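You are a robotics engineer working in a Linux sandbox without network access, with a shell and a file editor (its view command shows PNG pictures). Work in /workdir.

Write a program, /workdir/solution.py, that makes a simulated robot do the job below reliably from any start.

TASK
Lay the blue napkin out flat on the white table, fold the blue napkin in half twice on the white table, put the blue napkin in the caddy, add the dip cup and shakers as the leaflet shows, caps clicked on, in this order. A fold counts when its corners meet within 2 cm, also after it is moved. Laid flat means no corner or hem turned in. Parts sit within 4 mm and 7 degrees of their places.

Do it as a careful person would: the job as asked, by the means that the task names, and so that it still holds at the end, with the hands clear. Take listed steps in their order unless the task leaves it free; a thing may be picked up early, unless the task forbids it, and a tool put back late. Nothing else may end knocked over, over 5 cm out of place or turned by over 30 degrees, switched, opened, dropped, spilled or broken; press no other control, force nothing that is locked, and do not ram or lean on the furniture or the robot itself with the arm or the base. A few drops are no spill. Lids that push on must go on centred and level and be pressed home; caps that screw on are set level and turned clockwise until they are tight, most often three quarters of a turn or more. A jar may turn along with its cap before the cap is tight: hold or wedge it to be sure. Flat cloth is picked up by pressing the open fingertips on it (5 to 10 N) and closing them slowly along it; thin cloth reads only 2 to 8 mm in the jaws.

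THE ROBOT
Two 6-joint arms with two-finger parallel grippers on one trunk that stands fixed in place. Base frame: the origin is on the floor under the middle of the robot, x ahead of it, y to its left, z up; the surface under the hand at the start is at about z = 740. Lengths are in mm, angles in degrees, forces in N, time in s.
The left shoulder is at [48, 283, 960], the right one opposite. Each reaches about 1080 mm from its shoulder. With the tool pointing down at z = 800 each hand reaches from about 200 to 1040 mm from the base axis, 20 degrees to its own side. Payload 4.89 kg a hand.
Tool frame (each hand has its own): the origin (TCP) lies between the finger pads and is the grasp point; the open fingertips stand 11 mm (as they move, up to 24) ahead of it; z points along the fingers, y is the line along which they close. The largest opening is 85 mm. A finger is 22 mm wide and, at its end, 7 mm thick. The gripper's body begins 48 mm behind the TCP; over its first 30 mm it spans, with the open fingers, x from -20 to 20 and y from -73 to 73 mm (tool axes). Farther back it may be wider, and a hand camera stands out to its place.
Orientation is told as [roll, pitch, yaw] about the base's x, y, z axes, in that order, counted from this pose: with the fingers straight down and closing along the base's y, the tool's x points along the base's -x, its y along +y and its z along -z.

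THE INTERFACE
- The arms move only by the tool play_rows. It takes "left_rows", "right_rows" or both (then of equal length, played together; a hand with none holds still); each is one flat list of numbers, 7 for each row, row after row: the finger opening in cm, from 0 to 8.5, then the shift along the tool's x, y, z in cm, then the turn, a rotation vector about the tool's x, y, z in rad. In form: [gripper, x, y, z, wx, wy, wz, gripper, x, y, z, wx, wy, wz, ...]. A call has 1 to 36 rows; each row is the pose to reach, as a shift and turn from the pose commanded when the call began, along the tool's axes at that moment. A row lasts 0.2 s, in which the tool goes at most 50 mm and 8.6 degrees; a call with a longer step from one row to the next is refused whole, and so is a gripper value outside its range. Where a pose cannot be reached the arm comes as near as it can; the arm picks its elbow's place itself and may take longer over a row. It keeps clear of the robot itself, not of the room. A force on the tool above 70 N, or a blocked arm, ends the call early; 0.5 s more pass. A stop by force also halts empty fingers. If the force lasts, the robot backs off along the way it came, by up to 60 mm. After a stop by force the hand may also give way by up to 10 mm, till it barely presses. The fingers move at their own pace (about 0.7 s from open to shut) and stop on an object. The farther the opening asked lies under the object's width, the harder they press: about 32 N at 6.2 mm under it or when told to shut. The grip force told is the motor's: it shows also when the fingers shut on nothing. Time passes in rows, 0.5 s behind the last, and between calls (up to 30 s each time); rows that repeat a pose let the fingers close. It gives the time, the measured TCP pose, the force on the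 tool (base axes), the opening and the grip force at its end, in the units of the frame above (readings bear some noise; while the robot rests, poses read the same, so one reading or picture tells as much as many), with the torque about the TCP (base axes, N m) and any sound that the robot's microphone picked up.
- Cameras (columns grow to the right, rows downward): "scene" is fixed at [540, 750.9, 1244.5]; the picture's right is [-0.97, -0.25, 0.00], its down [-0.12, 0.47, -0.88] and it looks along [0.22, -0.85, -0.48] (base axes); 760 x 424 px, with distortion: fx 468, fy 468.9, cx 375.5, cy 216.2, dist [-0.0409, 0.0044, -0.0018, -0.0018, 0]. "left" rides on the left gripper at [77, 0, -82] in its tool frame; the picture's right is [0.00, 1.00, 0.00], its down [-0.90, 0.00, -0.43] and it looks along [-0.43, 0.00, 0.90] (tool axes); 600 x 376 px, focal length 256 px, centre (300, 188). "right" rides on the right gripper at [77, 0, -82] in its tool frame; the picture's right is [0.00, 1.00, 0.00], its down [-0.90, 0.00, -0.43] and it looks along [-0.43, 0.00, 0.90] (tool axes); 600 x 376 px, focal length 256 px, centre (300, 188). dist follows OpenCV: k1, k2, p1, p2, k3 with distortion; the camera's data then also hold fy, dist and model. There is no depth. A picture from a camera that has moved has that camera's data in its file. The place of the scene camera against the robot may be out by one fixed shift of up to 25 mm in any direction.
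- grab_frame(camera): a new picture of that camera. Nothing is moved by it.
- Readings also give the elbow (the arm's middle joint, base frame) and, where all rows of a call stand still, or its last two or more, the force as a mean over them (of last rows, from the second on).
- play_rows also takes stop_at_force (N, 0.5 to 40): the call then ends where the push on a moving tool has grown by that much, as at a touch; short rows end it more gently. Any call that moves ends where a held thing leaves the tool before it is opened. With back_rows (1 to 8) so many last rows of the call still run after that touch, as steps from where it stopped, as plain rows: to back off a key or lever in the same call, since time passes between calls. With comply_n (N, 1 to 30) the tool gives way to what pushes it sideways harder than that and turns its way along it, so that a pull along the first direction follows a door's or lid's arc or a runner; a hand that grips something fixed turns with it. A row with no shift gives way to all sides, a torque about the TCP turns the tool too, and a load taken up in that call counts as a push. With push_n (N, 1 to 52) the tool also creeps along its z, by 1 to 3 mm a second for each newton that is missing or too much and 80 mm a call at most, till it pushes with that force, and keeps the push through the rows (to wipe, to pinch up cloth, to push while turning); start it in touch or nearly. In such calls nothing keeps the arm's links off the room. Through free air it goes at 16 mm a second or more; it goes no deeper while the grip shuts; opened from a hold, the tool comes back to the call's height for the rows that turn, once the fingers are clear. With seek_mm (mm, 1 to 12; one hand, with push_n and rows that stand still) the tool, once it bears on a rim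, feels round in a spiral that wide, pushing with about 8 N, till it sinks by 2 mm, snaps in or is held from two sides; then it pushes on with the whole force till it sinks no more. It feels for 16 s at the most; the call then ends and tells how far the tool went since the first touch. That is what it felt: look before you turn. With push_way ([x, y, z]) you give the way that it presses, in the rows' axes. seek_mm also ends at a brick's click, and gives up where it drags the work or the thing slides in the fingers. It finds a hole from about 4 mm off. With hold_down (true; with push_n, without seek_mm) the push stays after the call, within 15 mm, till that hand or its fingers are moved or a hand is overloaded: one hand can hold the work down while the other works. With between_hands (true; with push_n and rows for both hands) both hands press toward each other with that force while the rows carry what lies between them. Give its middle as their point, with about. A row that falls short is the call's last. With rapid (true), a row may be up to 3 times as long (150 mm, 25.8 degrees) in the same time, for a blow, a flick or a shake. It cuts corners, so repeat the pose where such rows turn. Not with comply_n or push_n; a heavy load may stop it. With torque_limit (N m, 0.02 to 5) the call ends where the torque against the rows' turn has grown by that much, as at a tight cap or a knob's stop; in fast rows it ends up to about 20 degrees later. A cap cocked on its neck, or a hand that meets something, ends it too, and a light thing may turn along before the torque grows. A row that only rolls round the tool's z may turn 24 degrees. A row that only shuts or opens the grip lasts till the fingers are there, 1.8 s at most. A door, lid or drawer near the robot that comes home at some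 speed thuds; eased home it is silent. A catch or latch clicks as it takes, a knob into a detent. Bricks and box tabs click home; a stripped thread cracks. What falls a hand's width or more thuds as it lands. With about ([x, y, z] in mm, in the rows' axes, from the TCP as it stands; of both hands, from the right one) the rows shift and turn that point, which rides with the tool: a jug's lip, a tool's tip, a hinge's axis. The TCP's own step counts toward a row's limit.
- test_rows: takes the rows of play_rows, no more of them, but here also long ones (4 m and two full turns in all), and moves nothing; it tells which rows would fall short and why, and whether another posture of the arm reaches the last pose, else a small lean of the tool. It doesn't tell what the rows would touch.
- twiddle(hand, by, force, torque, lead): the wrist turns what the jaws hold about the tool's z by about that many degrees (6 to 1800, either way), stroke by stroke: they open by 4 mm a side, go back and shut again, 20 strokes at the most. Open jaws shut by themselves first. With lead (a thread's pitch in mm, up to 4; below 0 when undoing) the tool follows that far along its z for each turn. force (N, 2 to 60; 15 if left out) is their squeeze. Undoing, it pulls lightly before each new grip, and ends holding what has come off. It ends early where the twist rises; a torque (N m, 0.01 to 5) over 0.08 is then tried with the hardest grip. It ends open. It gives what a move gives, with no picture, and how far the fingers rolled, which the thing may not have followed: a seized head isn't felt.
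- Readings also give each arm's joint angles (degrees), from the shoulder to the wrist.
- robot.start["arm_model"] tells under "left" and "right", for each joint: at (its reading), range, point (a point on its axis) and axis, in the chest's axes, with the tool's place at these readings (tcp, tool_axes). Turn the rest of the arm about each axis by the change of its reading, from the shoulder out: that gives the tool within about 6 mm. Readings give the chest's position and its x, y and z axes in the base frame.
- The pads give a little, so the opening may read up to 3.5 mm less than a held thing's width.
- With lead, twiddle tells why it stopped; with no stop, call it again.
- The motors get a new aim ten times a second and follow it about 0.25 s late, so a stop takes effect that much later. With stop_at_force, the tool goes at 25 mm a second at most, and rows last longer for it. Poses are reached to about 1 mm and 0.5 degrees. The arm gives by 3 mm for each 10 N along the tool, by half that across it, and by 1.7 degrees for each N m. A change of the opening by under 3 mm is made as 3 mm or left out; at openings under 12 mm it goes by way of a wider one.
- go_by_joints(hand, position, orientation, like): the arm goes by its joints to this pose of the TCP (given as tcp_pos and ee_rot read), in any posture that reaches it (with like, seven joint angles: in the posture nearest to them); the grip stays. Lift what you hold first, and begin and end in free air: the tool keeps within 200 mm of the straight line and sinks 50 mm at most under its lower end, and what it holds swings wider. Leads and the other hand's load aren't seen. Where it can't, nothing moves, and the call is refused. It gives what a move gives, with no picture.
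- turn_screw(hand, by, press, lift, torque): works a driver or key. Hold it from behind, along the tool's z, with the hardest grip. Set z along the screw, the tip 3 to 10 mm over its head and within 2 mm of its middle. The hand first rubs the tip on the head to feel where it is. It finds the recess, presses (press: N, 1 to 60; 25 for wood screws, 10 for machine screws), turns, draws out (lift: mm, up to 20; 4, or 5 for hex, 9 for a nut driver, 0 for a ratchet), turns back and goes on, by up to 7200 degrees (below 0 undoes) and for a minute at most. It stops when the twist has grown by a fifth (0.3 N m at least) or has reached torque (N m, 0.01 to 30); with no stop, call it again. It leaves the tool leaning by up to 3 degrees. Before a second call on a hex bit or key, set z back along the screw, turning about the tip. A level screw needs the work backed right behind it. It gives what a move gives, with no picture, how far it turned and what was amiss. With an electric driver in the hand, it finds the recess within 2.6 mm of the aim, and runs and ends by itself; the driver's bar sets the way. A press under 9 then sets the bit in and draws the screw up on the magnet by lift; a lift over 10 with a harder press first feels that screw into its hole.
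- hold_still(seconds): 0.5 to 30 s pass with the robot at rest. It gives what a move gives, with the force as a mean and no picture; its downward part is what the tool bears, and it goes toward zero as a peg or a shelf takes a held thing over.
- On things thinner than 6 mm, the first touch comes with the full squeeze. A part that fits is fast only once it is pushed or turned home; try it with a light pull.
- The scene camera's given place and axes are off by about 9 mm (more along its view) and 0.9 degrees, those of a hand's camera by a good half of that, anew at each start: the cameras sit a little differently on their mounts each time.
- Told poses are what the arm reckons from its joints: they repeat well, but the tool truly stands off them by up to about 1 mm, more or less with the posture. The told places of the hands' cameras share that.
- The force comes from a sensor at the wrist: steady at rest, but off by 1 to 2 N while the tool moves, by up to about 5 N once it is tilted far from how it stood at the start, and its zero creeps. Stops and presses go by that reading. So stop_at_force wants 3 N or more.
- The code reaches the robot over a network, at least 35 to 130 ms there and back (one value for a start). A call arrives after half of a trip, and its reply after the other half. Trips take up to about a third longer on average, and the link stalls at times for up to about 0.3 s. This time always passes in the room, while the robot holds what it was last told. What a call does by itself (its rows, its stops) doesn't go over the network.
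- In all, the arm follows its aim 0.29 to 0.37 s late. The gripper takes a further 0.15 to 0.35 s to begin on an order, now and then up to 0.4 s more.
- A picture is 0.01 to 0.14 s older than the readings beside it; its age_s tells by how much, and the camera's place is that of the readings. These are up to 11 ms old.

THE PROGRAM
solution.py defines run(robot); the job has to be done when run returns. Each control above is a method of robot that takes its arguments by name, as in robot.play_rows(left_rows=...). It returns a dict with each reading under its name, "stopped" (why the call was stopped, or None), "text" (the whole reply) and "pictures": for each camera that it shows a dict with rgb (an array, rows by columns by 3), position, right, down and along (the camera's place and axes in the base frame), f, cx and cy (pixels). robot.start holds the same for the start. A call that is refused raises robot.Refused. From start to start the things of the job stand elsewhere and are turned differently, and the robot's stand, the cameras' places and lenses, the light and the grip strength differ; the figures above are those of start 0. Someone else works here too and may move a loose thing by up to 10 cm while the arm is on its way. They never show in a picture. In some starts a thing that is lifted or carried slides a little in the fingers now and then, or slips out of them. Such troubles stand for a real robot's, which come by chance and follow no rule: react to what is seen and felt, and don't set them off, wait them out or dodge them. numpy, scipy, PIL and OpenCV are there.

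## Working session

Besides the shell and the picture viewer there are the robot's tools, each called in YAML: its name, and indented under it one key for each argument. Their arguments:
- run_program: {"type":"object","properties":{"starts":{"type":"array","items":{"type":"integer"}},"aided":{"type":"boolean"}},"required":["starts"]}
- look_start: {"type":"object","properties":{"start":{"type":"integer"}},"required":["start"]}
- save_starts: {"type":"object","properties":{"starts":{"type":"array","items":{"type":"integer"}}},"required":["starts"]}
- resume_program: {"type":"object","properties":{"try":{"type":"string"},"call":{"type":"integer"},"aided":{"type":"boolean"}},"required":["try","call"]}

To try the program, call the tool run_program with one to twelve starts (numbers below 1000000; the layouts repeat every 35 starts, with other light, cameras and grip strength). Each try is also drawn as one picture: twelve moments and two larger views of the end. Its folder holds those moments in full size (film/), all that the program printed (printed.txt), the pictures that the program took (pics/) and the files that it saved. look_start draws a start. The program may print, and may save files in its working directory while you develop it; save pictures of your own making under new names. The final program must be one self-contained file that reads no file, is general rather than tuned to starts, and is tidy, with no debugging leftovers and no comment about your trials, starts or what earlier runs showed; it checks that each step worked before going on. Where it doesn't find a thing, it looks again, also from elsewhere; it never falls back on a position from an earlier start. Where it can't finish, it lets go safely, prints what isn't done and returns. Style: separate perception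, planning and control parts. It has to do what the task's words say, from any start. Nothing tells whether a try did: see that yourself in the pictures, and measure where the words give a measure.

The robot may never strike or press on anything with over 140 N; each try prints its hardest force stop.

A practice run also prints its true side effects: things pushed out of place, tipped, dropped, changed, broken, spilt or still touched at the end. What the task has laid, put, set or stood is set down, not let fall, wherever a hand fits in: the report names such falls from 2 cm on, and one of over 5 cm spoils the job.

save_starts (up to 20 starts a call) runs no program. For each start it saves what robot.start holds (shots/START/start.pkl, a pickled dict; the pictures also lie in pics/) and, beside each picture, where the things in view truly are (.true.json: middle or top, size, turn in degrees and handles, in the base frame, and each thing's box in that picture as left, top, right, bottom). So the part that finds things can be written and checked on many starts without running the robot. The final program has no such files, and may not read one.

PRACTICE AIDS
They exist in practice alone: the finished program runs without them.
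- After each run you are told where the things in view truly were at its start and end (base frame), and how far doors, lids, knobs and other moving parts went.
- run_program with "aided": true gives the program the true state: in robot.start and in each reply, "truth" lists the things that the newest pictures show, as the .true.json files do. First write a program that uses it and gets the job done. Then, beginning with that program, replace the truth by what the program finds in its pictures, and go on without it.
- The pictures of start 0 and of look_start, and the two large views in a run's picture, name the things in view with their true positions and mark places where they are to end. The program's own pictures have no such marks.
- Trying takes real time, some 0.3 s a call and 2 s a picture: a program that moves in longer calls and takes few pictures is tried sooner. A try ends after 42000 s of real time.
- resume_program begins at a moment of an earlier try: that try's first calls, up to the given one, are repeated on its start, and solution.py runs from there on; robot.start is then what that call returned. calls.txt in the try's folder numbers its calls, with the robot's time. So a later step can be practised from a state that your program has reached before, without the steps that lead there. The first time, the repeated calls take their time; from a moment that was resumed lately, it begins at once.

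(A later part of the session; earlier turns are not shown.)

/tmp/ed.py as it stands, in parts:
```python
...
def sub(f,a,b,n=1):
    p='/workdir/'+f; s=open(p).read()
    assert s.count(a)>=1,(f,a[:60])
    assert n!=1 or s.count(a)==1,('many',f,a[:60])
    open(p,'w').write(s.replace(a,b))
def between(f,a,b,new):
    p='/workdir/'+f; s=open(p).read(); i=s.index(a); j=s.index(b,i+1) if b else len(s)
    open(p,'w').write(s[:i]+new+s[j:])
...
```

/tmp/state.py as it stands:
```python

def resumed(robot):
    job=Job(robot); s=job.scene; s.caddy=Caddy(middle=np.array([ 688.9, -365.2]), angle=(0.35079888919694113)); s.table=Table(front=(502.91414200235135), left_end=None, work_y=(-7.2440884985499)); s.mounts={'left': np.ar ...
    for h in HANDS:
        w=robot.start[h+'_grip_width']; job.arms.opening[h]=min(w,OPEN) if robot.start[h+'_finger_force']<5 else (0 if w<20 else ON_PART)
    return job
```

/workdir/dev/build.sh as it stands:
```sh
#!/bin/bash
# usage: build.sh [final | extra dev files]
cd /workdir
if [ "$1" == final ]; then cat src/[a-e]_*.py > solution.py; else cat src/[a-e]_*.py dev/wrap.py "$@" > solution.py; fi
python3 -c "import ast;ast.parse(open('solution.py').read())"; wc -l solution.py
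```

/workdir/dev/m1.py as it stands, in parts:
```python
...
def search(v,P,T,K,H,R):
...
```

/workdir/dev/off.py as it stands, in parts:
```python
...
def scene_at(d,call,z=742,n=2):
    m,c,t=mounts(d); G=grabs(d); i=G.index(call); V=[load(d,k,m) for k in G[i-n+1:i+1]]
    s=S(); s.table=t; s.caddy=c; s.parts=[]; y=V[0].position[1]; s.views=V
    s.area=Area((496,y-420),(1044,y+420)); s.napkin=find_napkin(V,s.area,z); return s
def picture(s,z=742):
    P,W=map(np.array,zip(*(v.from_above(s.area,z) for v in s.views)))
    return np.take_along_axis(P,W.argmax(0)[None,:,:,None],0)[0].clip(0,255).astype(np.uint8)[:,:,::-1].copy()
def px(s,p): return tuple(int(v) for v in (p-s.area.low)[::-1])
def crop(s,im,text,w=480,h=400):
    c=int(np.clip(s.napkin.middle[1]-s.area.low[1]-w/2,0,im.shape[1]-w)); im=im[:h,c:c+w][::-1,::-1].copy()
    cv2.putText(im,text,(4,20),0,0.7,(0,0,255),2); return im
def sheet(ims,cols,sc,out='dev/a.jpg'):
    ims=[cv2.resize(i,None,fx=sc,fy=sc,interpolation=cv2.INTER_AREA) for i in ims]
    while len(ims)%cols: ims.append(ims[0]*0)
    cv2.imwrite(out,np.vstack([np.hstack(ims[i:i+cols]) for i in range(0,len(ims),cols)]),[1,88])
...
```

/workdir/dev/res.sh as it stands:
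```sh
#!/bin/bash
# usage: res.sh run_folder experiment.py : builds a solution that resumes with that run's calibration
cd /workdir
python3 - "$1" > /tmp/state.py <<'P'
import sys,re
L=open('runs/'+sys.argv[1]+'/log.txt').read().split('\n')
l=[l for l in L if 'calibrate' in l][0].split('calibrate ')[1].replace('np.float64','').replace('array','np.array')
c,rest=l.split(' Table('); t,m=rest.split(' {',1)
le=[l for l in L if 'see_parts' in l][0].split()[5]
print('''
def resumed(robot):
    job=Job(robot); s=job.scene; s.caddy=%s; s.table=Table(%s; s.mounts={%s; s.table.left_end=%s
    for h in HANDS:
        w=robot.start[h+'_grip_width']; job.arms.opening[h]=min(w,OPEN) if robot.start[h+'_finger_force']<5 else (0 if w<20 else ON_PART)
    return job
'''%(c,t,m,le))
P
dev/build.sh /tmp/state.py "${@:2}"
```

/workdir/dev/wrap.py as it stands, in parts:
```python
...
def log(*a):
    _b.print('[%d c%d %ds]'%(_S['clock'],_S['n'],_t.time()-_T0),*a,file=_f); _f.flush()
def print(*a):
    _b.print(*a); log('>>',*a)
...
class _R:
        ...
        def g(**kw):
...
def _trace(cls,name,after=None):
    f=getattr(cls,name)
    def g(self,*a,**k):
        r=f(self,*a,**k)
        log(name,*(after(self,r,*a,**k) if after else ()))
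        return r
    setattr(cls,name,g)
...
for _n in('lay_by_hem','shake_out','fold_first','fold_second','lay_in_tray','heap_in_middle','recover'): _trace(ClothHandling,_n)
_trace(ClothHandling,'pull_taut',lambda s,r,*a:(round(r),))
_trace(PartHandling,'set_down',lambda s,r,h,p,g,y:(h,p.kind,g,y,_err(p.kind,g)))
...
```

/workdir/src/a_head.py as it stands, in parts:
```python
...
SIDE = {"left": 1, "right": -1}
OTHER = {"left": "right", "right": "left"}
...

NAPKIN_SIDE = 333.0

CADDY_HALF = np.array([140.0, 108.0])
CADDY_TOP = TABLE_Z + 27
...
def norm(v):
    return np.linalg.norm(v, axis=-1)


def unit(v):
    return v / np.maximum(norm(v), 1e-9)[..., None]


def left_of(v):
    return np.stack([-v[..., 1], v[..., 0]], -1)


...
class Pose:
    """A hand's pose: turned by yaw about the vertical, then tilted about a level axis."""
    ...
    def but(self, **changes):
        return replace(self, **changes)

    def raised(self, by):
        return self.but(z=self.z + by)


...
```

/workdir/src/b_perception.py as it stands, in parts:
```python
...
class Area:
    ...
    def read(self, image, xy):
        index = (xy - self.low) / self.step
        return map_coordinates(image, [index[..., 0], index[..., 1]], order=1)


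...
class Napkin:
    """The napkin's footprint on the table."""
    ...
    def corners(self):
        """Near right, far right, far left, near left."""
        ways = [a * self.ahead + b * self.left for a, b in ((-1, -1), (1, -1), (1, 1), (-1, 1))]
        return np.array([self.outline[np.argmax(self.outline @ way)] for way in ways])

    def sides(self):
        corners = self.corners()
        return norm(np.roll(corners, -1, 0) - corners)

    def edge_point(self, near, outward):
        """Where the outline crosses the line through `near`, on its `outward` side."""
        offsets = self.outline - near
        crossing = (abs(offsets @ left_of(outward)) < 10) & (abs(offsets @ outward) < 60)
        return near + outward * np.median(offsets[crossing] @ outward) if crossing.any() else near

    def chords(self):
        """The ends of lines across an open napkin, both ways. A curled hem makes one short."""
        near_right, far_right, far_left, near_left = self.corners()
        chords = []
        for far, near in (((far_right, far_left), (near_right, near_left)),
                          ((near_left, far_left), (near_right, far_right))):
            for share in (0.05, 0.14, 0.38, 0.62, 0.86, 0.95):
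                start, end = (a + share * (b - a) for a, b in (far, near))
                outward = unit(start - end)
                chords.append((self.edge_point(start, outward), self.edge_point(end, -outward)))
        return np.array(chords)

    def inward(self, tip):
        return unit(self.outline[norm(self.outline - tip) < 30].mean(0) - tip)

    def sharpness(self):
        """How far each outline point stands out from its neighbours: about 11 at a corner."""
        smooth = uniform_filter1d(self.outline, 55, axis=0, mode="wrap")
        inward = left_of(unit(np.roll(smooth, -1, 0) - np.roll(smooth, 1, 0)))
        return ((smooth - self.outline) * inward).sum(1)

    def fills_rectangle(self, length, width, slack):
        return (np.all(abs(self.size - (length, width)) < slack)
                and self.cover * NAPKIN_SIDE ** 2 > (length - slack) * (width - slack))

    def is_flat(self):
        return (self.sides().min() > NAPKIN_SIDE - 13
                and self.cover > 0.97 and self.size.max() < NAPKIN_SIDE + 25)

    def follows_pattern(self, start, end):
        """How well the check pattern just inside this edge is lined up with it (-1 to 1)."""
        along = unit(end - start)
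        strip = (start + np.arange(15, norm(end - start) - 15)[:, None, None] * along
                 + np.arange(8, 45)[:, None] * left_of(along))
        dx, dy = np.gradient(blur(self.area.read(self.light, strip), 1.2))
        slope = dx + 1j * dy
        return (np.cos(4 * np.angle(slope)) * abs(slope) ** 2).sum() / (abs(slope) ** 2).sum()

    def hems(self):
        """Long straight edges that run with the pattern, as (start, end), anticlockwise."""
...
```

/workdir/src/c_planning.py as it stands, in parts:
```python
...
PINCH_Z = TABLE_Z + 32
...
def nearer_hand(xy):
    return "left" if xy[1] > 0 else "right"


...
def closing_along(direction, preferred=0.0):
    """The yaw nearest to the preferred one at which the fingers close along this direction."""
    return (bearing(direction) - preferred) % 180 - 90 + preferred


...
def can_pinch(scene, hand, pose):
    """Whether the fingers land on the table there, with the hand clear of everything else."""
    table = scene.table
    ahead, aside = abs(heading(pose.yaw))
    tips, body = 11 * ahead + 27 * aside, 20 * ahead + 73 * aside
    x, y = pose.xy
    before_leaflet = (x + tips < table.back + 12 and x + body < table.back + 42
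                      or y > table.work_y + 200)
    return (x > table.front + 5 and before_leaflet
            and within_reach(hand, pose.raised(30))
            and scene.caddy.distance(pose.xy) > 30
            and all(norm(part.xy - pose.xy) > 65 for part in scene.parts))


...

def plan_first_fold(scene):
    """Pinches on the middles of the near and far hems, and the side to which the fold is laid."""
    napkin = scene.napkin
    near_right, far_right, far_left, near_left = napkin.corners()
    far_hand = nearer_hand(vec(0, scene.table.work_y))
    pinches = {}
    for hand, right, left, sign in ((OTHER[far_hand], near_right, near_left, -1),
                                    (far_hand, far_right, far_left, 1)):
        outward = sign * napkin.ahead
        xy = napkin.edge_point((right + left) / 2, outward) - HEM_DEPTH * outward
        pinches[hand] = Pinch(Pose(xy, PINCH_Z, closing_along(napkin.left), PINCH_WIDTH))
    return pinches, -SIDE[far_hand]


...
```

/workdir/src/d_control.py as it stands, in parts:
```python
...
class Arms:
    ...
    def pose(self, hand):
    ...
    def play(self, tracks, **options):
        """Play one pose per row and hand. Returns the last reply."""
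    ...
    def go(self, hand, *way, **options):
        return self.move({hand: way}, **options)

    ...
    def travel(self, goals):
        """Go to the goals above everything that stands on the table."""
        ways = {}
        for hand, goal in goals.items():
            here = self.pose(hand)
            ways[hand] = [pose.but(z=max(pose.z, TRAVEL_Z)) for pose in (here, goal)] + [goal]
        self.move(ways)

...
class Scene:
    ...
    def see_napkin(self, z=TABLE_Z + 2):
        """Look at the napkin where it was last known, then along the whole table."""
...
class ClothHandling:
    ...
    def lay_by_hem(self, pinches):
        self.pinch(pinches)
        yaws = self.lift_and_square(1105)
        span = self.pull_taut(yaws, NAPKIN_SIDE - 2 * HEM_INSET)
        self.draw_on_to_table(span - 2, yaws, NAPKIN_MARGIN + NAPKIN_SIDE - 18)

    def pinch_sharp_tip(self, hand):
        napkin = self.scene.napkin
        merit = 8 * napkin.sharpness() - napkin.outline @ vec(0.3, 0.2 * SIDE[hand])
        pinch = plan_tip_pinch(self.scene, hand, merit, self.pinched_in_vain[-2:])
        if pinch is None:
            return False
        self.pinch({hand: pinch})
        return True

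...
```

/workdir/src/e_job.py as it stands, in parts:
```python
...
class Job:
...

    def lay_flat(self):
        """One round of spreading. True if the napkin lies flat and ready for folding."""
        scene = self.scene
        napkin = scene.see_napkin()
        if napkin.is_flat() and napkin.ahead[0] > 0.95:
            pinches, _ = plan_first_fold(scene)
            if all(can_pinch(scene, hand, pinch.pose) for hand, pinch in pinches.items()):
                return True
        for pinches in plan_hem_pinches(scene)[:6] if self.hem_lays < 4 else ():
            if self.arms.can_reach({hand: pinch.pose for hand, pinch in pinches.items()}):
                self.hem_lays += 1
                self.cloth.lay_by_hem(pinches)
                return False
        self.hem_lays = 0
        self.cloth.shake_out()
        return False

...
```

View /workdir/start0/pics/000_scene.png

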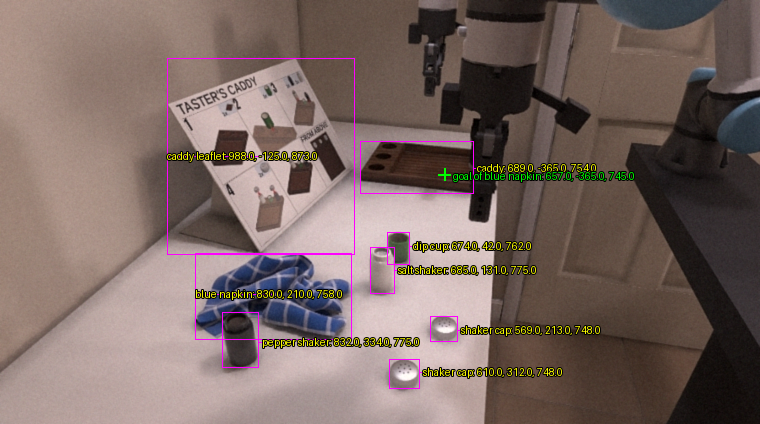

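View /workdir/dev/a.jpg

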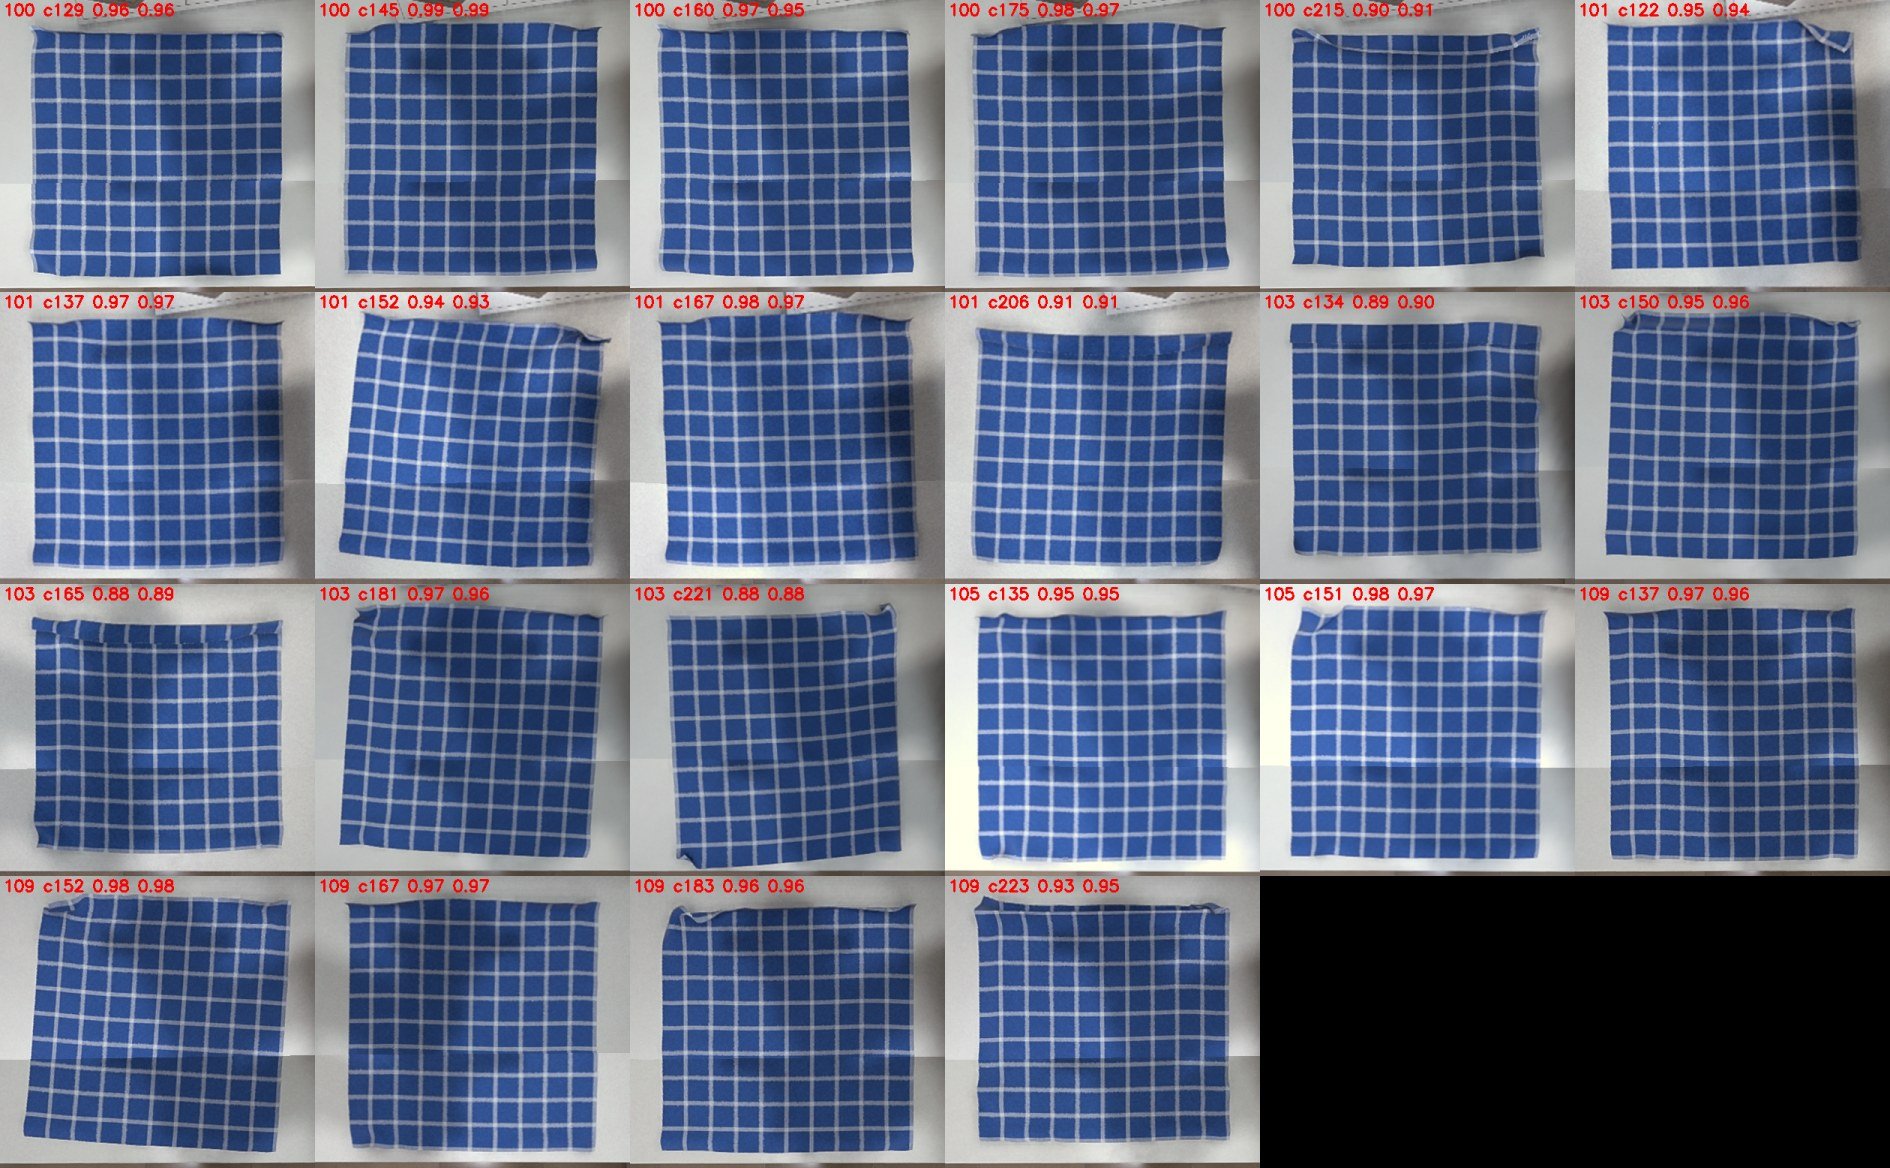

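```bash
cd /workdir && cat dev/ed.py && python3 - <<'E'
exec(open('/workdir/dev/ed.py').read())
sub(A,"NAPKIN_SIDE = 333.0\n","NAPKIN_SIDE = 333.0\nSTRIPE_PITCH = 35.0\n")
between(B,"    def chords(self):","    def inward(self, tip):",'''    def chords(self):
        """The ends of lines across the napkin: six from far to near, six from left to right."""
        near_right, far_right, far_left, near_left = self.corners()
        families = []
        for starts, ends in (((far_right, far_left), (near_right, near_left)),
                             ((near_left, far_left), (near_right, far_right))):
            families.append([])
            for share in (0.05, 0.15, 0.38, 0.62, 0.85, 0.95):
                start, end = (a + share * (b - a) for a, b in (starts, ends))
                outward = unit(start - end)
                families[-1].append((self.edge_point(start, outward), self.edge_point(end, -outward)))
        return np.array(families)

    def middle_stripe(self, start, end):
        """Where the pattern's stripe nearest to the middle crosses this chord."""
        along, middle, half = unit(end - start), (start + end) / 2, norm(end - start) / 2
        steps = np.arange(12 - half, half - 12)
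        strip = middle + steps[:, None, None] * along + np.arange(-8, 9)[:, None] * left_of(along)
        profile = self.area.read(self.light, strip).mean(1) + 10
        profile = profile / uniform_filter1d(profile, int(STRIPE_PITCH)) - 1
        wave = profile @ np.exp(2j * np.pi * steps / STRIPE_PITCH)
        return middle + along * STRIPE_PITCH * np.angle(wave) / (2 * np.pi)

    def hem_marks(self):
        """Round an open napkin: where the hem should lie, the way out, and how far it is short."""
        marks = []
        for chord in self.chords().reshape(-1, 2, 2):
            middle = self.middle_stripe(*chord)
            for end in chord:
                outward = unit(end - middle)
                marks.append((middle + outward * NAPKIN_SIDE / 2, outward,
                              NAPKIN_SIDE / 2 - norm(end - middle)))
        return marks

''')
E
cat > dev/t3.py <<'E'
exec(open('dev/off.py').read())
ims=[]
for d in sorted(glob.glob('runs/%s_*'%sys.argv[1])):
    if sys.argv[3:] and d.split('start')[1] not in sys.argv[3:]: continue
    L=open(d+'/log.txt').read().split('\n')
    for a,b in zip(L,L[1:]):
        if re.search('(%s)$'%sys.argv[2],a) and ' napkin ' in b:
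            call=int(b.split()[1][1:]); s=scene_at(d,call); n=s.napkin
            if n.cover<.86: continue
            im=picture(s); M=n.hem_marks(); g=np.array([m[2] for m in M]).reshape(2,6,2).round().astype(int)
            print(d[-3:],call,'%.2f'%n.cover,'far',g[0,:,0],'near',g[0,:,1],'left',g[1,:,0],'right',g[1,:,1])
            for p,o,sh in M: cv2.circle(im,px(s,p),3,(0,0,255) if sh>6 else (0,200,0),-1)
            ims.append(crop(s,im,'%s c%d %.2f'%(d[-3:],call,n.cover),420,390))
sheet(ims,6,.75)
E
python3 dev/t3.py 026 lay_by_hem 100 101 103 105 109
```

```text
import sys
def sub(f,a,b,n=1):
    p='/workdir/'+f; s=open(p).read()
    assert s.count(a)>=1,(f,a[:60])
    assert n!=1 or s.count(a)==1,('many',f,a[:60])
    open(p,'w').write(s.replace(a,b))
def between(f,a,b,new):
    p='/workdir/'+f; s=open(p).read(); i=s.index(a); j=s.index(b,i+1) if b else len(s)
    open(p,'w').write(s[:i]+new+s[j:])
A,B,C,D,J='src/a_head.py','src/b_perception.py','src/c_planning.py','src/d_control.py','src/e_job.py'
100 129 0.96 far [9 8 7 7 7 5] near [1 1 3 1 1 4] left [2 2 2 0 0 2] right [3 4 3 5 2 2]
100 145 0.99 far [11  6  0  1  2 15] near [ 0 -2 -2 -1 -1 -1] left [ 0 -2 -3 -2 -2 -1] right [0 3 4 5 3 2]
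100 160 0.97 far [9 8 5 3 6 5] near [2 1 1 1 2 4] left [-2  2  3  2  1  3] right [-1  0  0  3  1  2]
100 175 0.98 far [13  6  1 -1  5 16] near [ 0 -1 -2 -1 -2 -2] left [ 0  0 -1  0 -1  1] right [0 1 4 6 5 3]
100 215 0.90 far [30 31 26 22 25 20] near [7 0 1 2 1 1] left [4 4 4 4 4 5] right [ 0 -1  2  5  4 25]
101 122 0.95 far [27 19  4  7 10  8] near [-1  1  2  2  1  0] left [2 3 2 4 3 3] right [1 0 0 1 5 7]
101 137 0.97 far [14  9  2  2  9 11] near [-1 -3 -2  0 -2  0] left [0 3 4 4 5 4] right [-1  0  1  0  0  2]
101 152 0.94 far [26 12  7  6 13 12] near [5 3 3 3 1 1] left [0 3 5 4 4 4] right [-4 -2  1  3  7 11]
101 167 0.98 far [16  7 -1  2  9 12] near [-3 -2 -2 -2 -2 -1] left [0 4 6 4 3 3] right [-1  0  0  0  0  3]
101 206 0.91 far [26 29 29 32 30 29] near [-1 -5 -3 -3 -3 -2] left [ 0 -1 -1 -1 -1 -2] right [3 2 5 6 5 3]
103 134 0.89 far [33 30 -3 30 31 29] near [-1 -3 31 -2 -3 -3] left [4 3 3 3 3 0] right [1 2 5 1 4 2]
103 150 0.95 far [19 13  1  8  9 10] near [1 3 4 1 1 1] left [1 1 1 3 4 9] right [-2 -1  2  3  3  6]
103 165 0.88 far [33 35 33 33 -3 29] near [ 2  1 -1 -2 31  0] left [ 8  3  6  6  7 10] right [ 1  2  2  2  2 31]
103 181 0.97 far [ 7  7  2  1  8 13] near [2 1 3 3 4 3] left [4 3 2 3 3 6] right [-2 -1 -1  0 -2 -1]
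103 221 0.88 far [ 6  5  4  1 -1 -3] near [5 5 5 2 0 9] left [34 34 33 33 33 34] right [ 3  2  3  0 -2 -1]
105 135 0.95 far [ 9 14 11  8 13 14] near [-2 -4 -2 -2 -2  0] left [6 4 3 5 6 8] right [2 1 3 2 1 0]
105 151 0.98 far [ 3  5 -3  0  8  7] near [3 1 3 1 2 1] left [4 5 4 2 3 4] right [ 0 -1  0  0  0 33]
109 137 0.97 far [ 7  6  0  1 10  8] near [-2 -2 -1 -1 -2 -1] left [4 5 4 6 5 4] right [1 0 1 2 2 3]
109 152 0.98 far [ 0  0 -1  1  6 18] near [1 1 2 2 2 1] left [-1  1  1  2  3  3] right [-1 -2  0 -1 -2  1]
109 167 0.97 far [ 6  6  2  1 11 10] near [-1 -1 -1 -1 -2  0] left [7 5 4 5 4 3] right [2 1 0 2 0 1]
109 183 0.96 far [ 8 11  5  8 16 14] near [1 1 2 1 1 1] left [0 2 2 1 2 6] right [ 0 -1 -1  1 -1 32]
109 223 0.93 far [22 25 23 22 21 15] near [-1 -2 -2 -2 -2 -2] left [1 1 2 4 3 1] right [-1  0  1 -1 -2 -3]
```

```bash
cd /workdir && python3 - <<'E'
exec(open('/workdir/dev/ed.py').read())
between(B,"    def middle_stripe(self, start, end):","    def inward(self, tip):",'''    def middle_stripe(self, chords):
        """Where the pattern's middle stripe crosses these chords."""
        start, end = max(chords, key=lambda chord: norm(chord[1] - chord[0]))
        guess = (start + end) / 2 + 4 * unit(start - end)
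        crossings = []
        for start, end in chords:
            along = unit(end - start)
            steps = np.arange((start - guess) @ along + 12, (end - guess) @ along - 12)
            middle = start + along * ((guess - start) @ along)
            strip = middle + steps[:, None, None] * along + np.arange(-8, 9)[:, None] * left_of(along)
            profile = self.area.read(self.light, strip).mean(1) + 10
            profile = profile / uniform_filter1d(profile, int(STRIPE_PITCH)) - 1
            crossings.append((middle, along, profile @ np.exp(2j * np.pi * steps / STRIPE_PITCH)))
        common = sum(wave for _, _, wave in crossings)
        return np.array([middle + along * STRIPE_PITCH / (2 * np.pi)
                         * (np.angle(common) + np.angle(wave / common))
                         for middle, along, wave in crossings])

    def hem_marks(self):
        """Round an open napkin: where the hem should lie, the way out, and how far it is short."""
        marks = []
        for chords in self.chords():
            for chord, middle in zip(chords, self.middle_stripe(chords)):
                marks += [(middle + unit(end - middle) * NAPKIN_SIDE / 2, unit(end - middle),
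                           NAPKIN_SIDE / 2 - norm(end - middle)) for end in chord]
        return marks

''')
E
python3 dev/t3.py 026 lay_by_hem 100 101 103 104 105 113 114 119
```

```text
100 129 0.96 far [9 8 7 7 7 5] near [1 1 3 1 1 4] left [2 2 2 0 0 2] right [3 4 3 5 2 2]
100 145 0.99 far [11  6  0  1  2 15] near [ 0 -2 -2 -1 -1 -1] left [ 0 -2 -3 -2 -2 -1] right [0 3 4 5 3 2]
100 160 0.97 far [9 8 5 3 6 5] near [2 1 1 1 2 4] left [-2  2  3  2  1  3] right [-1  0  0  3  1  2]
100 175 0.98 far [13  6  1 -1  5 16] near [ 0 -1 -2 -1 -2 -2] left [ 0  0 -1  0 -1  1] right [0 1 4 6 5 3]
100 215 0.90 far [30 31 26 22 25 20] near [7 0 1 2 1 1] left [4 4 4 4 4 5] right [ 0 -1  2  5  4 25]
101 122 0.95 far [27 19  4  7 10  8] near [-1  1  2  2  1  0] left [2 3 2 4 3 3] right [1 0 0 1 5 7]
101 137 0.97 far [14  9  2  2  9 11] near [-1 -3 -2  0 -2  0] left [0 3 4 4 5 4] right [-1  0  1  0  0  2]
101 152 0.94 far [26 12  7  6 13 12] near [5 3 3 3 1 1] left [0 3 5 4 4 4] right [-4 -2  1  3  7 11]
101 167 0.98 far [16  7 -1  2  9 12] near [-3 -2 -2 -2 -2 -1] left [0 4 6 4 3 3] right [-1  0  0  0  0  3]
101 206 0.91 far [26 29 29 32 30 29] near [-1 -5 -3 -3 -3 -2] left [ 0 -1 -1 -1 -1 -2] right [3 2 5 6 5 3]
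103 134 0.89 far [33 30 32 30 31 29] near [-1 -3 -4 -2 -3 -3] left [4 3 3 3 3 0] right [1 2 5 1 4 2]
103 150 0.95 far [19 13  1  8  9 10] near [1 3 4 1 1 1] left [1 1 1 3 4 9] right [-2 -1  2  3  3  6]
103 165 0.88 far [33 35 33 33 32 29] near [ 2  1 -1 -2 -4  0] left [ 8  3  6  6  7 10] right [ 1  2  2  2  2 31]
103 181 0.97 far [ 7  7  2  1  8 13] near [2 1 3 3 4 3] left [4 3 2 3 3 6] right [-2 -1 -1  0 -2 -1]
103 221 0.88 far [ 6  5  4  1 -1 -3] near [5 5 5 2 0 9] left [34 34 33 33 33 34] right [ 3  2  3  0 -2 -1]
104 259 0.92 far [12  6  1  2  7 10] near [ 2 -1  0  0 -1  0] left [ 0 -2  1  1  0 -1] right [19 22 25 25 21 20]
104 275 0.95 far [10  1  1  1  1  0] near [3 1 1 2 2 4] left [-3  0  4  2  0 -1] right [17 13 11  9 15 16]
104 291 0.90 far [17 14 11 12 16 16] near [ 4  1  0 -1 -2 -2] left [-2 -3 -1 -1 -1 -1] right [17 20 23 22 20 30]
105 135 0.95 far [ 9 14 11  8 13 14] near [-2 -4 -2 -2 -2  0] left [6 4 3 5 6 8] right [2 1 3 2 1 0]
105 151 0.98 far [ 3  5 -3  0  8  7] near [3 1 3 1 2 1] left [ 4  5  4  2  3 39] right [ 0 -1  0  0  0 -2]
113 120 0.96 far [7 8 5 6 7 9] near [ 0 -1 -1 -2 -1  1] left [1 2 3 2 0 0] right [6 5 3 4 5 7]
113 135 0.97 far [9 2 2 2 0 1] near [3 3 3 2 2 2] left [-1 -1  1  2  2  5] right [4 3 3 4 5 5]
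113 150 0.97 far [ 8 11  2  5  6  7] near [-1 -1  0 -2 -1 -1] left [ 1  0  2  0 -1  0] right [4 5 5 6 6 8]
113 165 0.96 far [9 1 0 3 4 6] near [3 3 2 2 2 2] left [-1 -1  1  3  5  6] right [4 4 5 5 4 5]
113 205 0.90 far [26 28 28 27 26 22] near [2 1 2 0 1 3] left [ 3  5  5  5  3 30] right [ 1  0  0 -1  0 -3]
114 131 0.97 far [ 8  2 -4 -1  5  8] near [1 2 3 1 1 3] left [0 3 4 4 1 1] right [6 6 5 5 4 3]
114 146 0.98 far [11  8  4  3  6 12] near [ 0 -2 -1 -2 -1 -2] left [-2 -2  0  0 -3  1] right [-1  2  3  4  5  4]
114 217 0.88 far [ 2  8 31 40 47 43] near [-2  0  1  0 -1  1] left [ 8  2  7 11 21 53] right [-2 -2  1  2 -1 -2]
119 165 0.95 far [15 16 11 13 17 17] near [-2 -1  0 -2 -2 -1] left [ 3  3  5  4  3 35] right [ 2  3  0  1  0 -1]
119 180 0.90 far [23 23 25 27 27 28] near [1 0 2 1 2 1] left [2 2 2 3 4 5] right [-3  2  1  3  1 -1]
119 195 0.96 far [16 15  3  7 15 13] near [-2 -2 -1 -1 -1  0] left [6 3 3 3 3 3] right [ 0  1  1  1 -1  0]
```

View /workdir/dev/a.jpg

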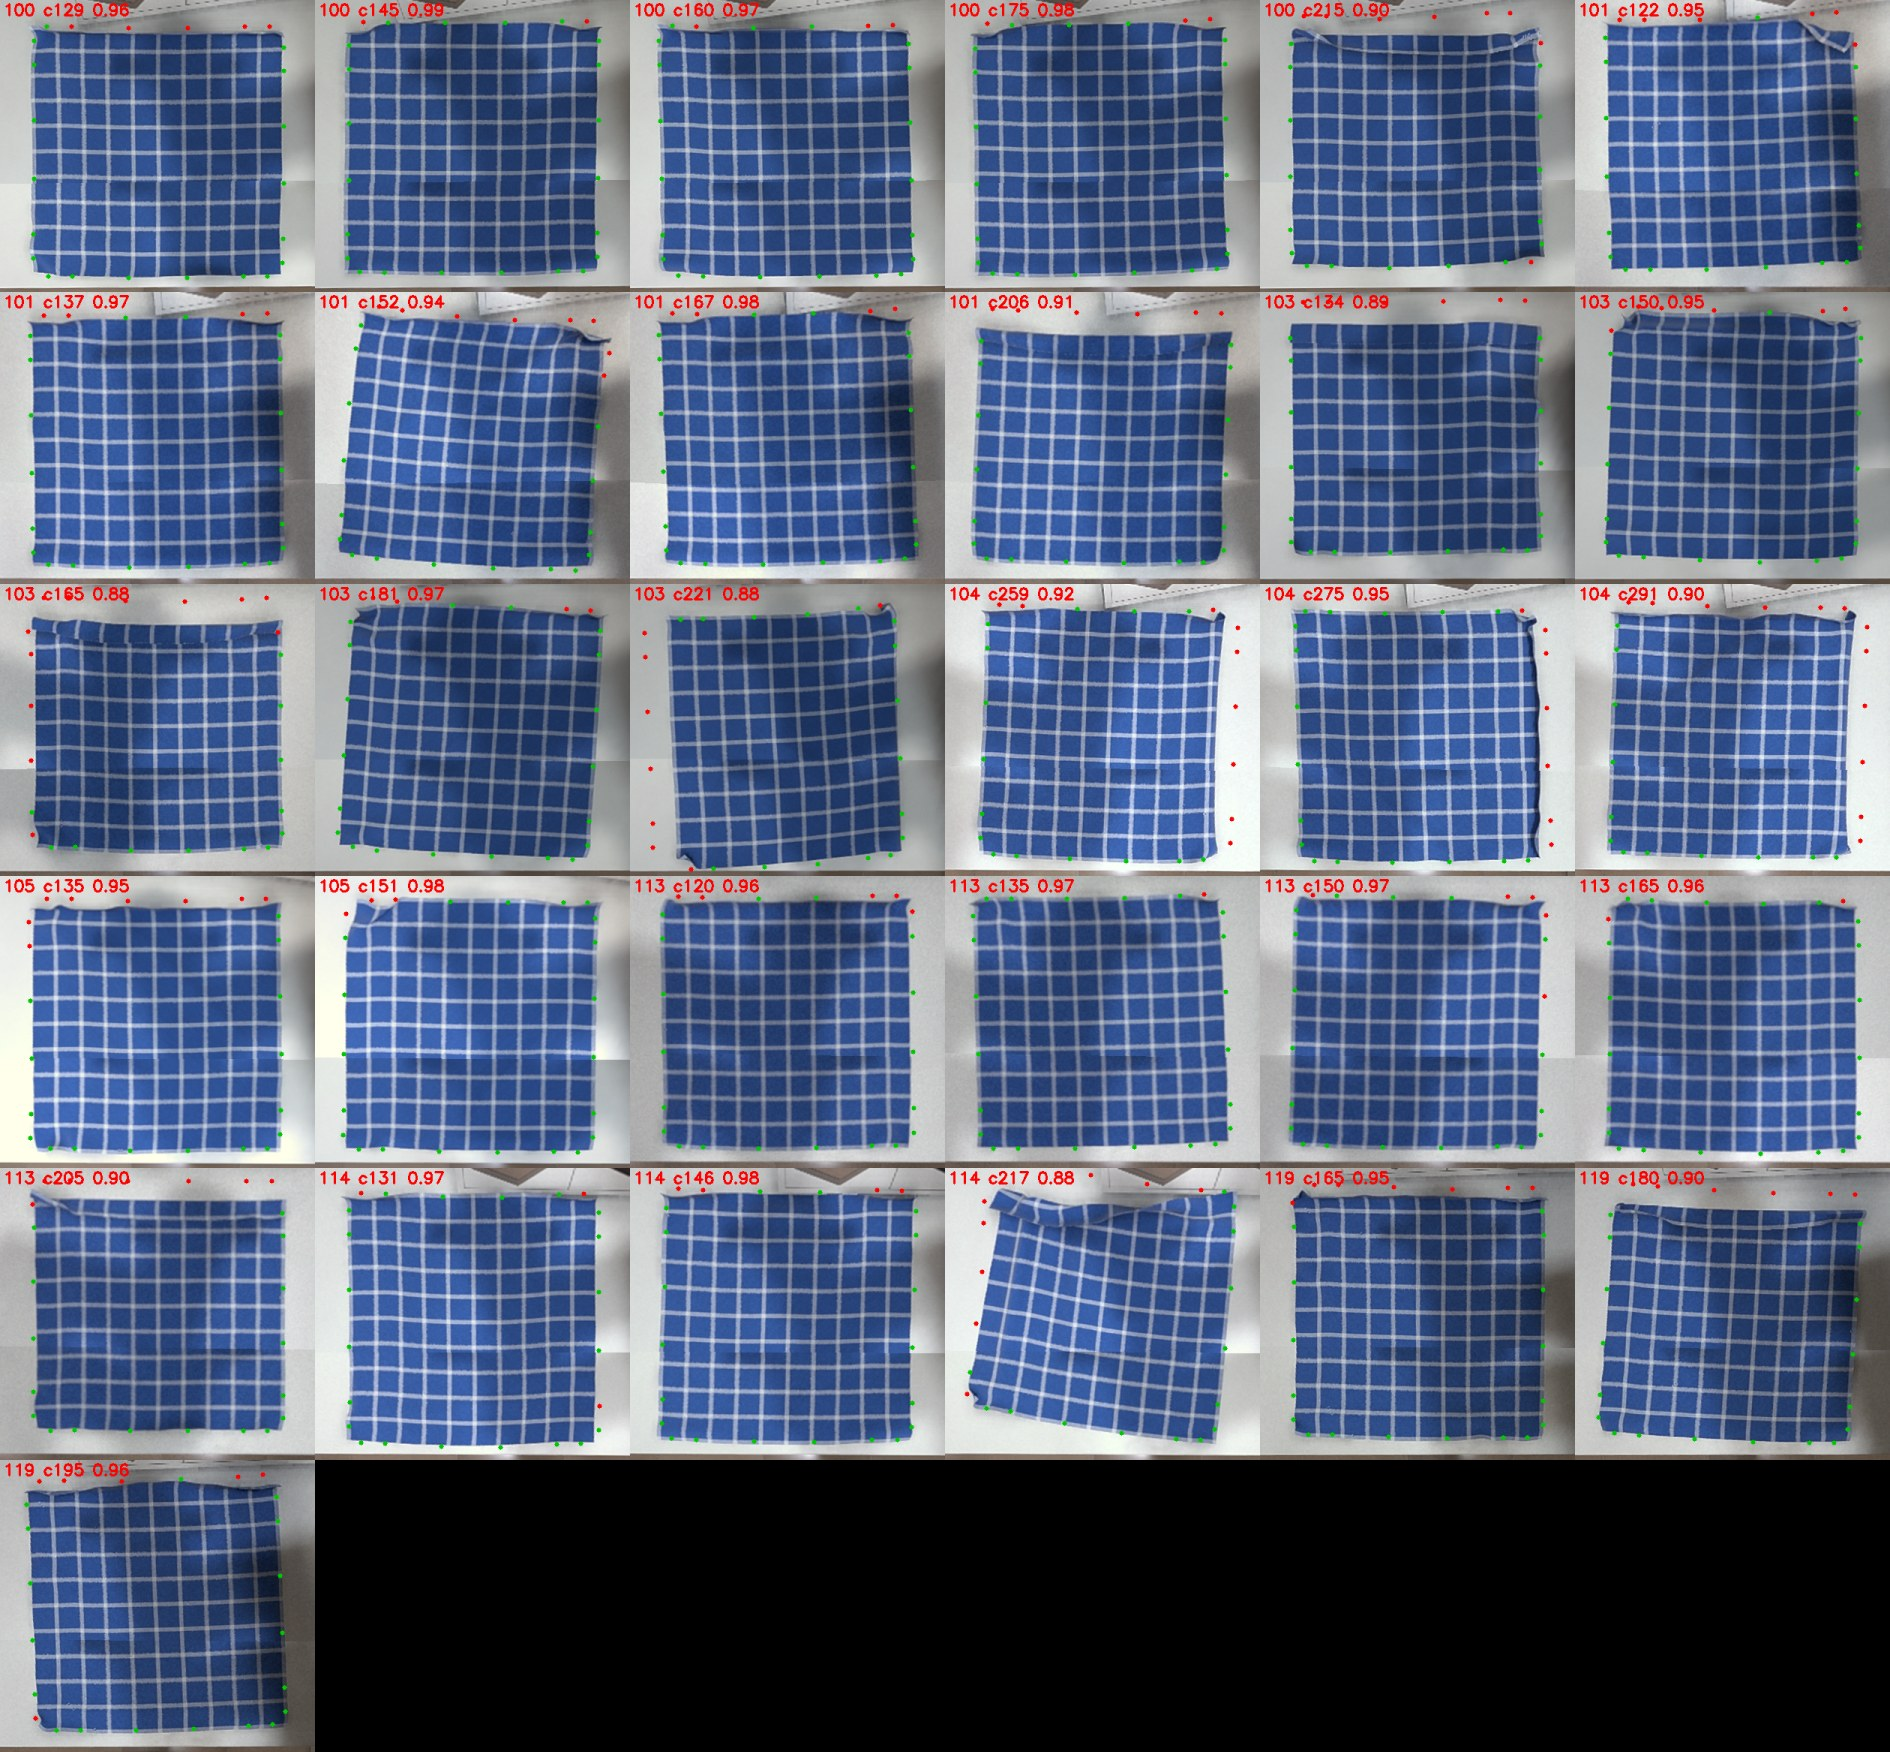

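```bash
cd /workdir && python3 - <<'E'
exec(open('/workdir/dev/ed.py').read())
sub(B,'''        crossing = (abs(offsets @ left_of(outward)) < 10) & (abs(offsets @ outward) < 60)
        return near + outward * np.median(offsets[crossing] @ outward) if crossing.any() else near
''','''        crossing = offsets[(abs(offsets @ left_of(outward)) < 6) & (abs(offsets @ outward) < 60)]
        return near + outward * np.quantile(crossing @ outward, 0.7) if len(crossing) else near
''')
between(B,"    def is_flat(self):","    def follows_pattern",'''    def is_open(self):
        """Whether it lies spread out, if maybe with curled hems."""
        return (self.cover > 0.86 and self.sides().min() > NAPKIN_SIDE - 50
                and self.size.max() < NAPKIN_SIDE + 25)

''')
sub(C,'''    tips, body = 11 * ahead + 27 * aside, 20 * ahead + 73 * aside
''','''    tips, body = 11 * ahead + (pose.opening / 2 + 7) * aside, 20 * ahead + 73 * aside
''')
sub(C,'''def plan_first_fold(scene):''','''def plan_stroke(scene, hem, outward, short):
    """A hand and its first and last pose: the fingers spread, and one sweeps out over the hem."""
    first = nearer_hand(hem - (0, scene.table.work_y))
    for held_back, hand in itertools.product(range(0, 21, 4), (first, OTHER[first])):
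        yaw = closing_along(outward, -20 * SIDE[hand])
        start = Pose(hem - np.clip(2 * short + 18, 40, 76) * outward, PINCH_Z - 3, yaw, 0)
        end = start.but(xy=hem - (38 + held_back) * outward, opening=80)
        if can_pinch(scene, hand, end):
            return hand, start, end
    return None


def plan_first_fold(scene):''')
sub(D,'''    def pinch_sharp_tip(self, hand):''','''    def stroke(self, hand, start, end):
        arms = self.arms
        arms.travel({hand: start.raised(60)})
        arms.go(hand, start.raised(10), start)
        here = arms.pose(hand)
        shares = np.clip(np.arange(-3, 14) / 10, 0, 1)
        arms.play({hand: [here.but(xy=here.xy + share * (end.xy - start.xy) + 0.02 * (row % 2),
                                   opening=share * end.opening) for row, share in enumerate(shares)]},
                  push_n=4)
        arms.go(hand, arms.pose(hand).raised(60))

    def pinch_sharp_tip(self, hand):''')
sub(D,"NAPKIN_MARGIN + NAPKIN_SIDE - 18)","NAPKIN_MARGIN + NAPKIN_SIDE - 24)")
sub(J,'''    def lay_flat(self):
        """One round of spreading. True if the napkin lies flat and ready for folding."""
        scene = self.scene
        napkin = scene.see_napkin()
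        if napkin.is_flat() and napkin.ahead[0] > 0.95:
''','''    def smooth_hems(self):
        """Stroke out the hems of an open napkin where they curl. True if it then lies flat."""
        scene = self.scene
        strokes = np.zeros(24)
        while scene.napkin.is_open():
            marks = scene.napkin.hem_marks()
            shortfalls = np.array([short for _, _, short in marks])
            due = (shortfalls > 6) & (strokes < 2)
            if not due.any() or strokes.sum() >= 14:
                return shortfalls.max() < 10 and scene.napkin.cover > 0.965
            worst = np.argmax(due * shortfalls / (1 + strokes))
            strokes[worst] += 1
            stroke = plan_stroke(scene, *marks[worst])
            if stroke:
                self.cloth.stroke(*stroke)
                scene.see_napkin()
        return False

    def lay_flat(self):
        """One round of spreading. True if the napkin lies flat and ready for folding."""
        scene = self.scene
        if scene.see_napkin().ahead[0] > 0.95 and self.smooth_hems():
''')
sub('dev/wrap.py',"_trace(ClothHandling,'pull_taut'","""_trace(ClothHandling,'stroke',lambda s,r,h,a,b:(h,a.xy,b.xy,round(a.yaw)))
_hm=Napkin.hem_marks
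def _hm2(s):
    M=_hm(s); g=np.array([m[2] for m in M]).reshape(2,6,2).round().astype(int); log('   marks far',g[0,:,0],'near',g[0,:,1],'left',g[1,:,0],'right',g[1,:,1]); return M
Napkin.hem_marks=_hm2
_trace(ClothHandling,'pull_taut'""")
E
cat > dev/i2.py <<'E'
def custom(robot):
    job=resumed(robot); s=job.scene
    s.see_napkin(); log('RESULT',job.smooth_hems())
E
dev/res.sh 026_start103 dev/i2.py; sed -n 128,136p runs/026_start103/calls.txt
```

```text
1698 solution.py
128 254.4 s play_rows
129 255.7 s play_rows
130 259.3 s play_rows
131 263.0 s play_rows
132 263.1 s grab_frame
133 265.0 s play_rows
134 265.1 s grab_frame
135 268.9 s play_rows
136 269.1 s test_rows
```

resume_program:
  try: "026_start103"
  call: 134
  aided: true

```text
start 103: the program ran to its end; ended at 273 s after 5 calls; force stops 0; side effects: none; picture: runs/028_start103/film.png
truly, at the start (base frame, mm): blue napkin middle [853.0, 256.0, 759.0], its own corners [[758.0, 303.0, 741.0], [763.0, 209.0, 747.0], [891.0, 307.0, 773.0], [908.0, 357.0, 741.0]], 19% lying open; white table top [820.0, -55.0, 740.0], turned 0.0 degrees; caddy top [657.0, -365.0, 745.0], turned -90.0 degrees; salt shaker middle [569.0, 280.0, 775.0], turned 154.0 degrees; pepper shaker middle [745.0, 329.0, 775.0], turned -38.0 degrees; dip cup middle [653.0, 452.0, 762.0], turned 21.0 degrees; shaker cap middle [561.0, 101.0, 748.0], turned 101.0 degrees; shaker cap middle [666.0, 188.0, 748.0], turned 103.0 degrees; caddy middle [689.0, -365.0, 754.0], turned -90.0 degrees; caddy leaflet middle [987.0, -107.0, 873.0], turned -87.0 degrees
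truly, at the end (base frame, mm): blue napkin middle [700.0, -38.0, 741.0], its own corners [[541.0, -201.0, 747.0], [540.0, 119.0, 753.0], [816.0, 128.0, 747.0], [815.0, -198.0, 750.0]], 90% lying open; white table top [820.0, -55.0, 740.0], turned 0.0 degrees; caddy top [657.0, -365.0, 745.0], turned -90.0 degrees; salt shaker middle [574.0, 319.0, 775.0], turned 154.0 degrees; pepper shaker middle [745.0, 329.0, 775.0], turned -38.0 degrees; dip cup middle [653.0, 452.0, 762.0], turned 21.0 degrees; shaker cap middle [549.0, 426.0, 748.0], turned 101.0 degrees; shaker cap middle [825.0, 390.0, 748.0], turned 103.0 degrees; caddy middle [689.0, -365.0, 754.0], turned -90.0 degrees
```

```bash
cd /workdir && cut -c1-250 runs/028_start103/log.txt
```

```text
[269 c4 434s] napkin [690.1 -36.8] size [309.3 333.1] ang 1 sides [293.  327.  304.1 322.1] cover 0.893 TRUE open 0.90 top 753 K [[541, -201, 747], [540, 119, 753], [816, 128, 747], [815, -198, 750]] near [274, 276, 276, 274] max 429
[273 c5 437s]    marks far [32 30 33 31 31 30] near [-1 -3 -4 -3 -3 -4] left [ 5  3  4  2  3 -1] right [1 2 4 1 4 1]
[273 c5 437s]    marks far [32 30 33 31 31 30] near [-1 -3 -4 -3 -3 -4] left [ 5  3  4  2  3 -1] right [1 2 4 1 4 1]
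[273 c5 437s]    marks far [32 30 33 31 31 30] near [-1 -3 -4 -3 -3 -4] left [ 5  3  4  2  3 -1] right [1 2 4 1 4 1]
[273 c5 437s]    marks far [32 30 33 31 31 30] near [-1 -3 -4 -3 -3 -4] left [ 5  3  4  2  3 -1] right [1 2 4 1 4 1]
[273 c5 437s]    marks far [32 30 33 31 31 30] near [-1 -3 -4 -3 -3 -4] left [ 5  3  4  2  3 -1] right [1 2 4 1 4 1]
[273 c5 437s]    marks far [32 30 33 31 31 30] near [-1 -3 -4 -3 -3 -4] left [ 5  3  4  2  3 -1] right [1 2 4 1 4 1]
[273 c5 437s]    marks far [32 30 33 31 31 30] near [-1 -3 -4 -3 -3 -4] left [ 5  3  4  2  3 -1] right [1 2 4 1 4 1]
[273 c5 437s]    marks far [32 30 33 31 31 30] near [-1 -3 -4 -3 -3 -4] left [ 5  3  4  2  3 -1] right [1 2 4 1 4 1]
[273 c5 437s]    marks far [32 30 33 31 31 30] near [-1 -3 -4 -3 -3 -4] left [ 5  3  4  2  3 -1] right [1 2 4 1 4 1]
[273 c5 437s]    marks far [32 30 33 31 31 30] near [-1 -3 -4 -3 -3 -4] left [ 5  3  4  2  3 -1] right [1 2 4 1 4 1]
[273 c5 437s]    marks far [32 30 33 31 31 30] near [-1 -3 -4 -3 -3 -4] left [ 5  3  4  2  3 -1] right [1 2 4 1 4 1]
[273 c5 437s]    marks far [32 30 33 31 31 30] near [-1 -3 -4 -3 -3 -4] left [ 5  3  4  2  3 -1] right [1 2 4 1 4 1]
[273 c5 437s]    marks far [32 30 33 31 31 30] near [-1 -3 -4 -3 -3 -4] left [ 5  3  4  2  3 -1] right [1 2 4 1 4 1]
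[273 c5 437s] RESULT False
[273 c5 437s] END TRUE open 0.90 top 753 K [[541, -201, 747], [540, 119, 753], [816, 128, 747], [815, -198, 750]] near [274, 276, 276, 274] max 429
```

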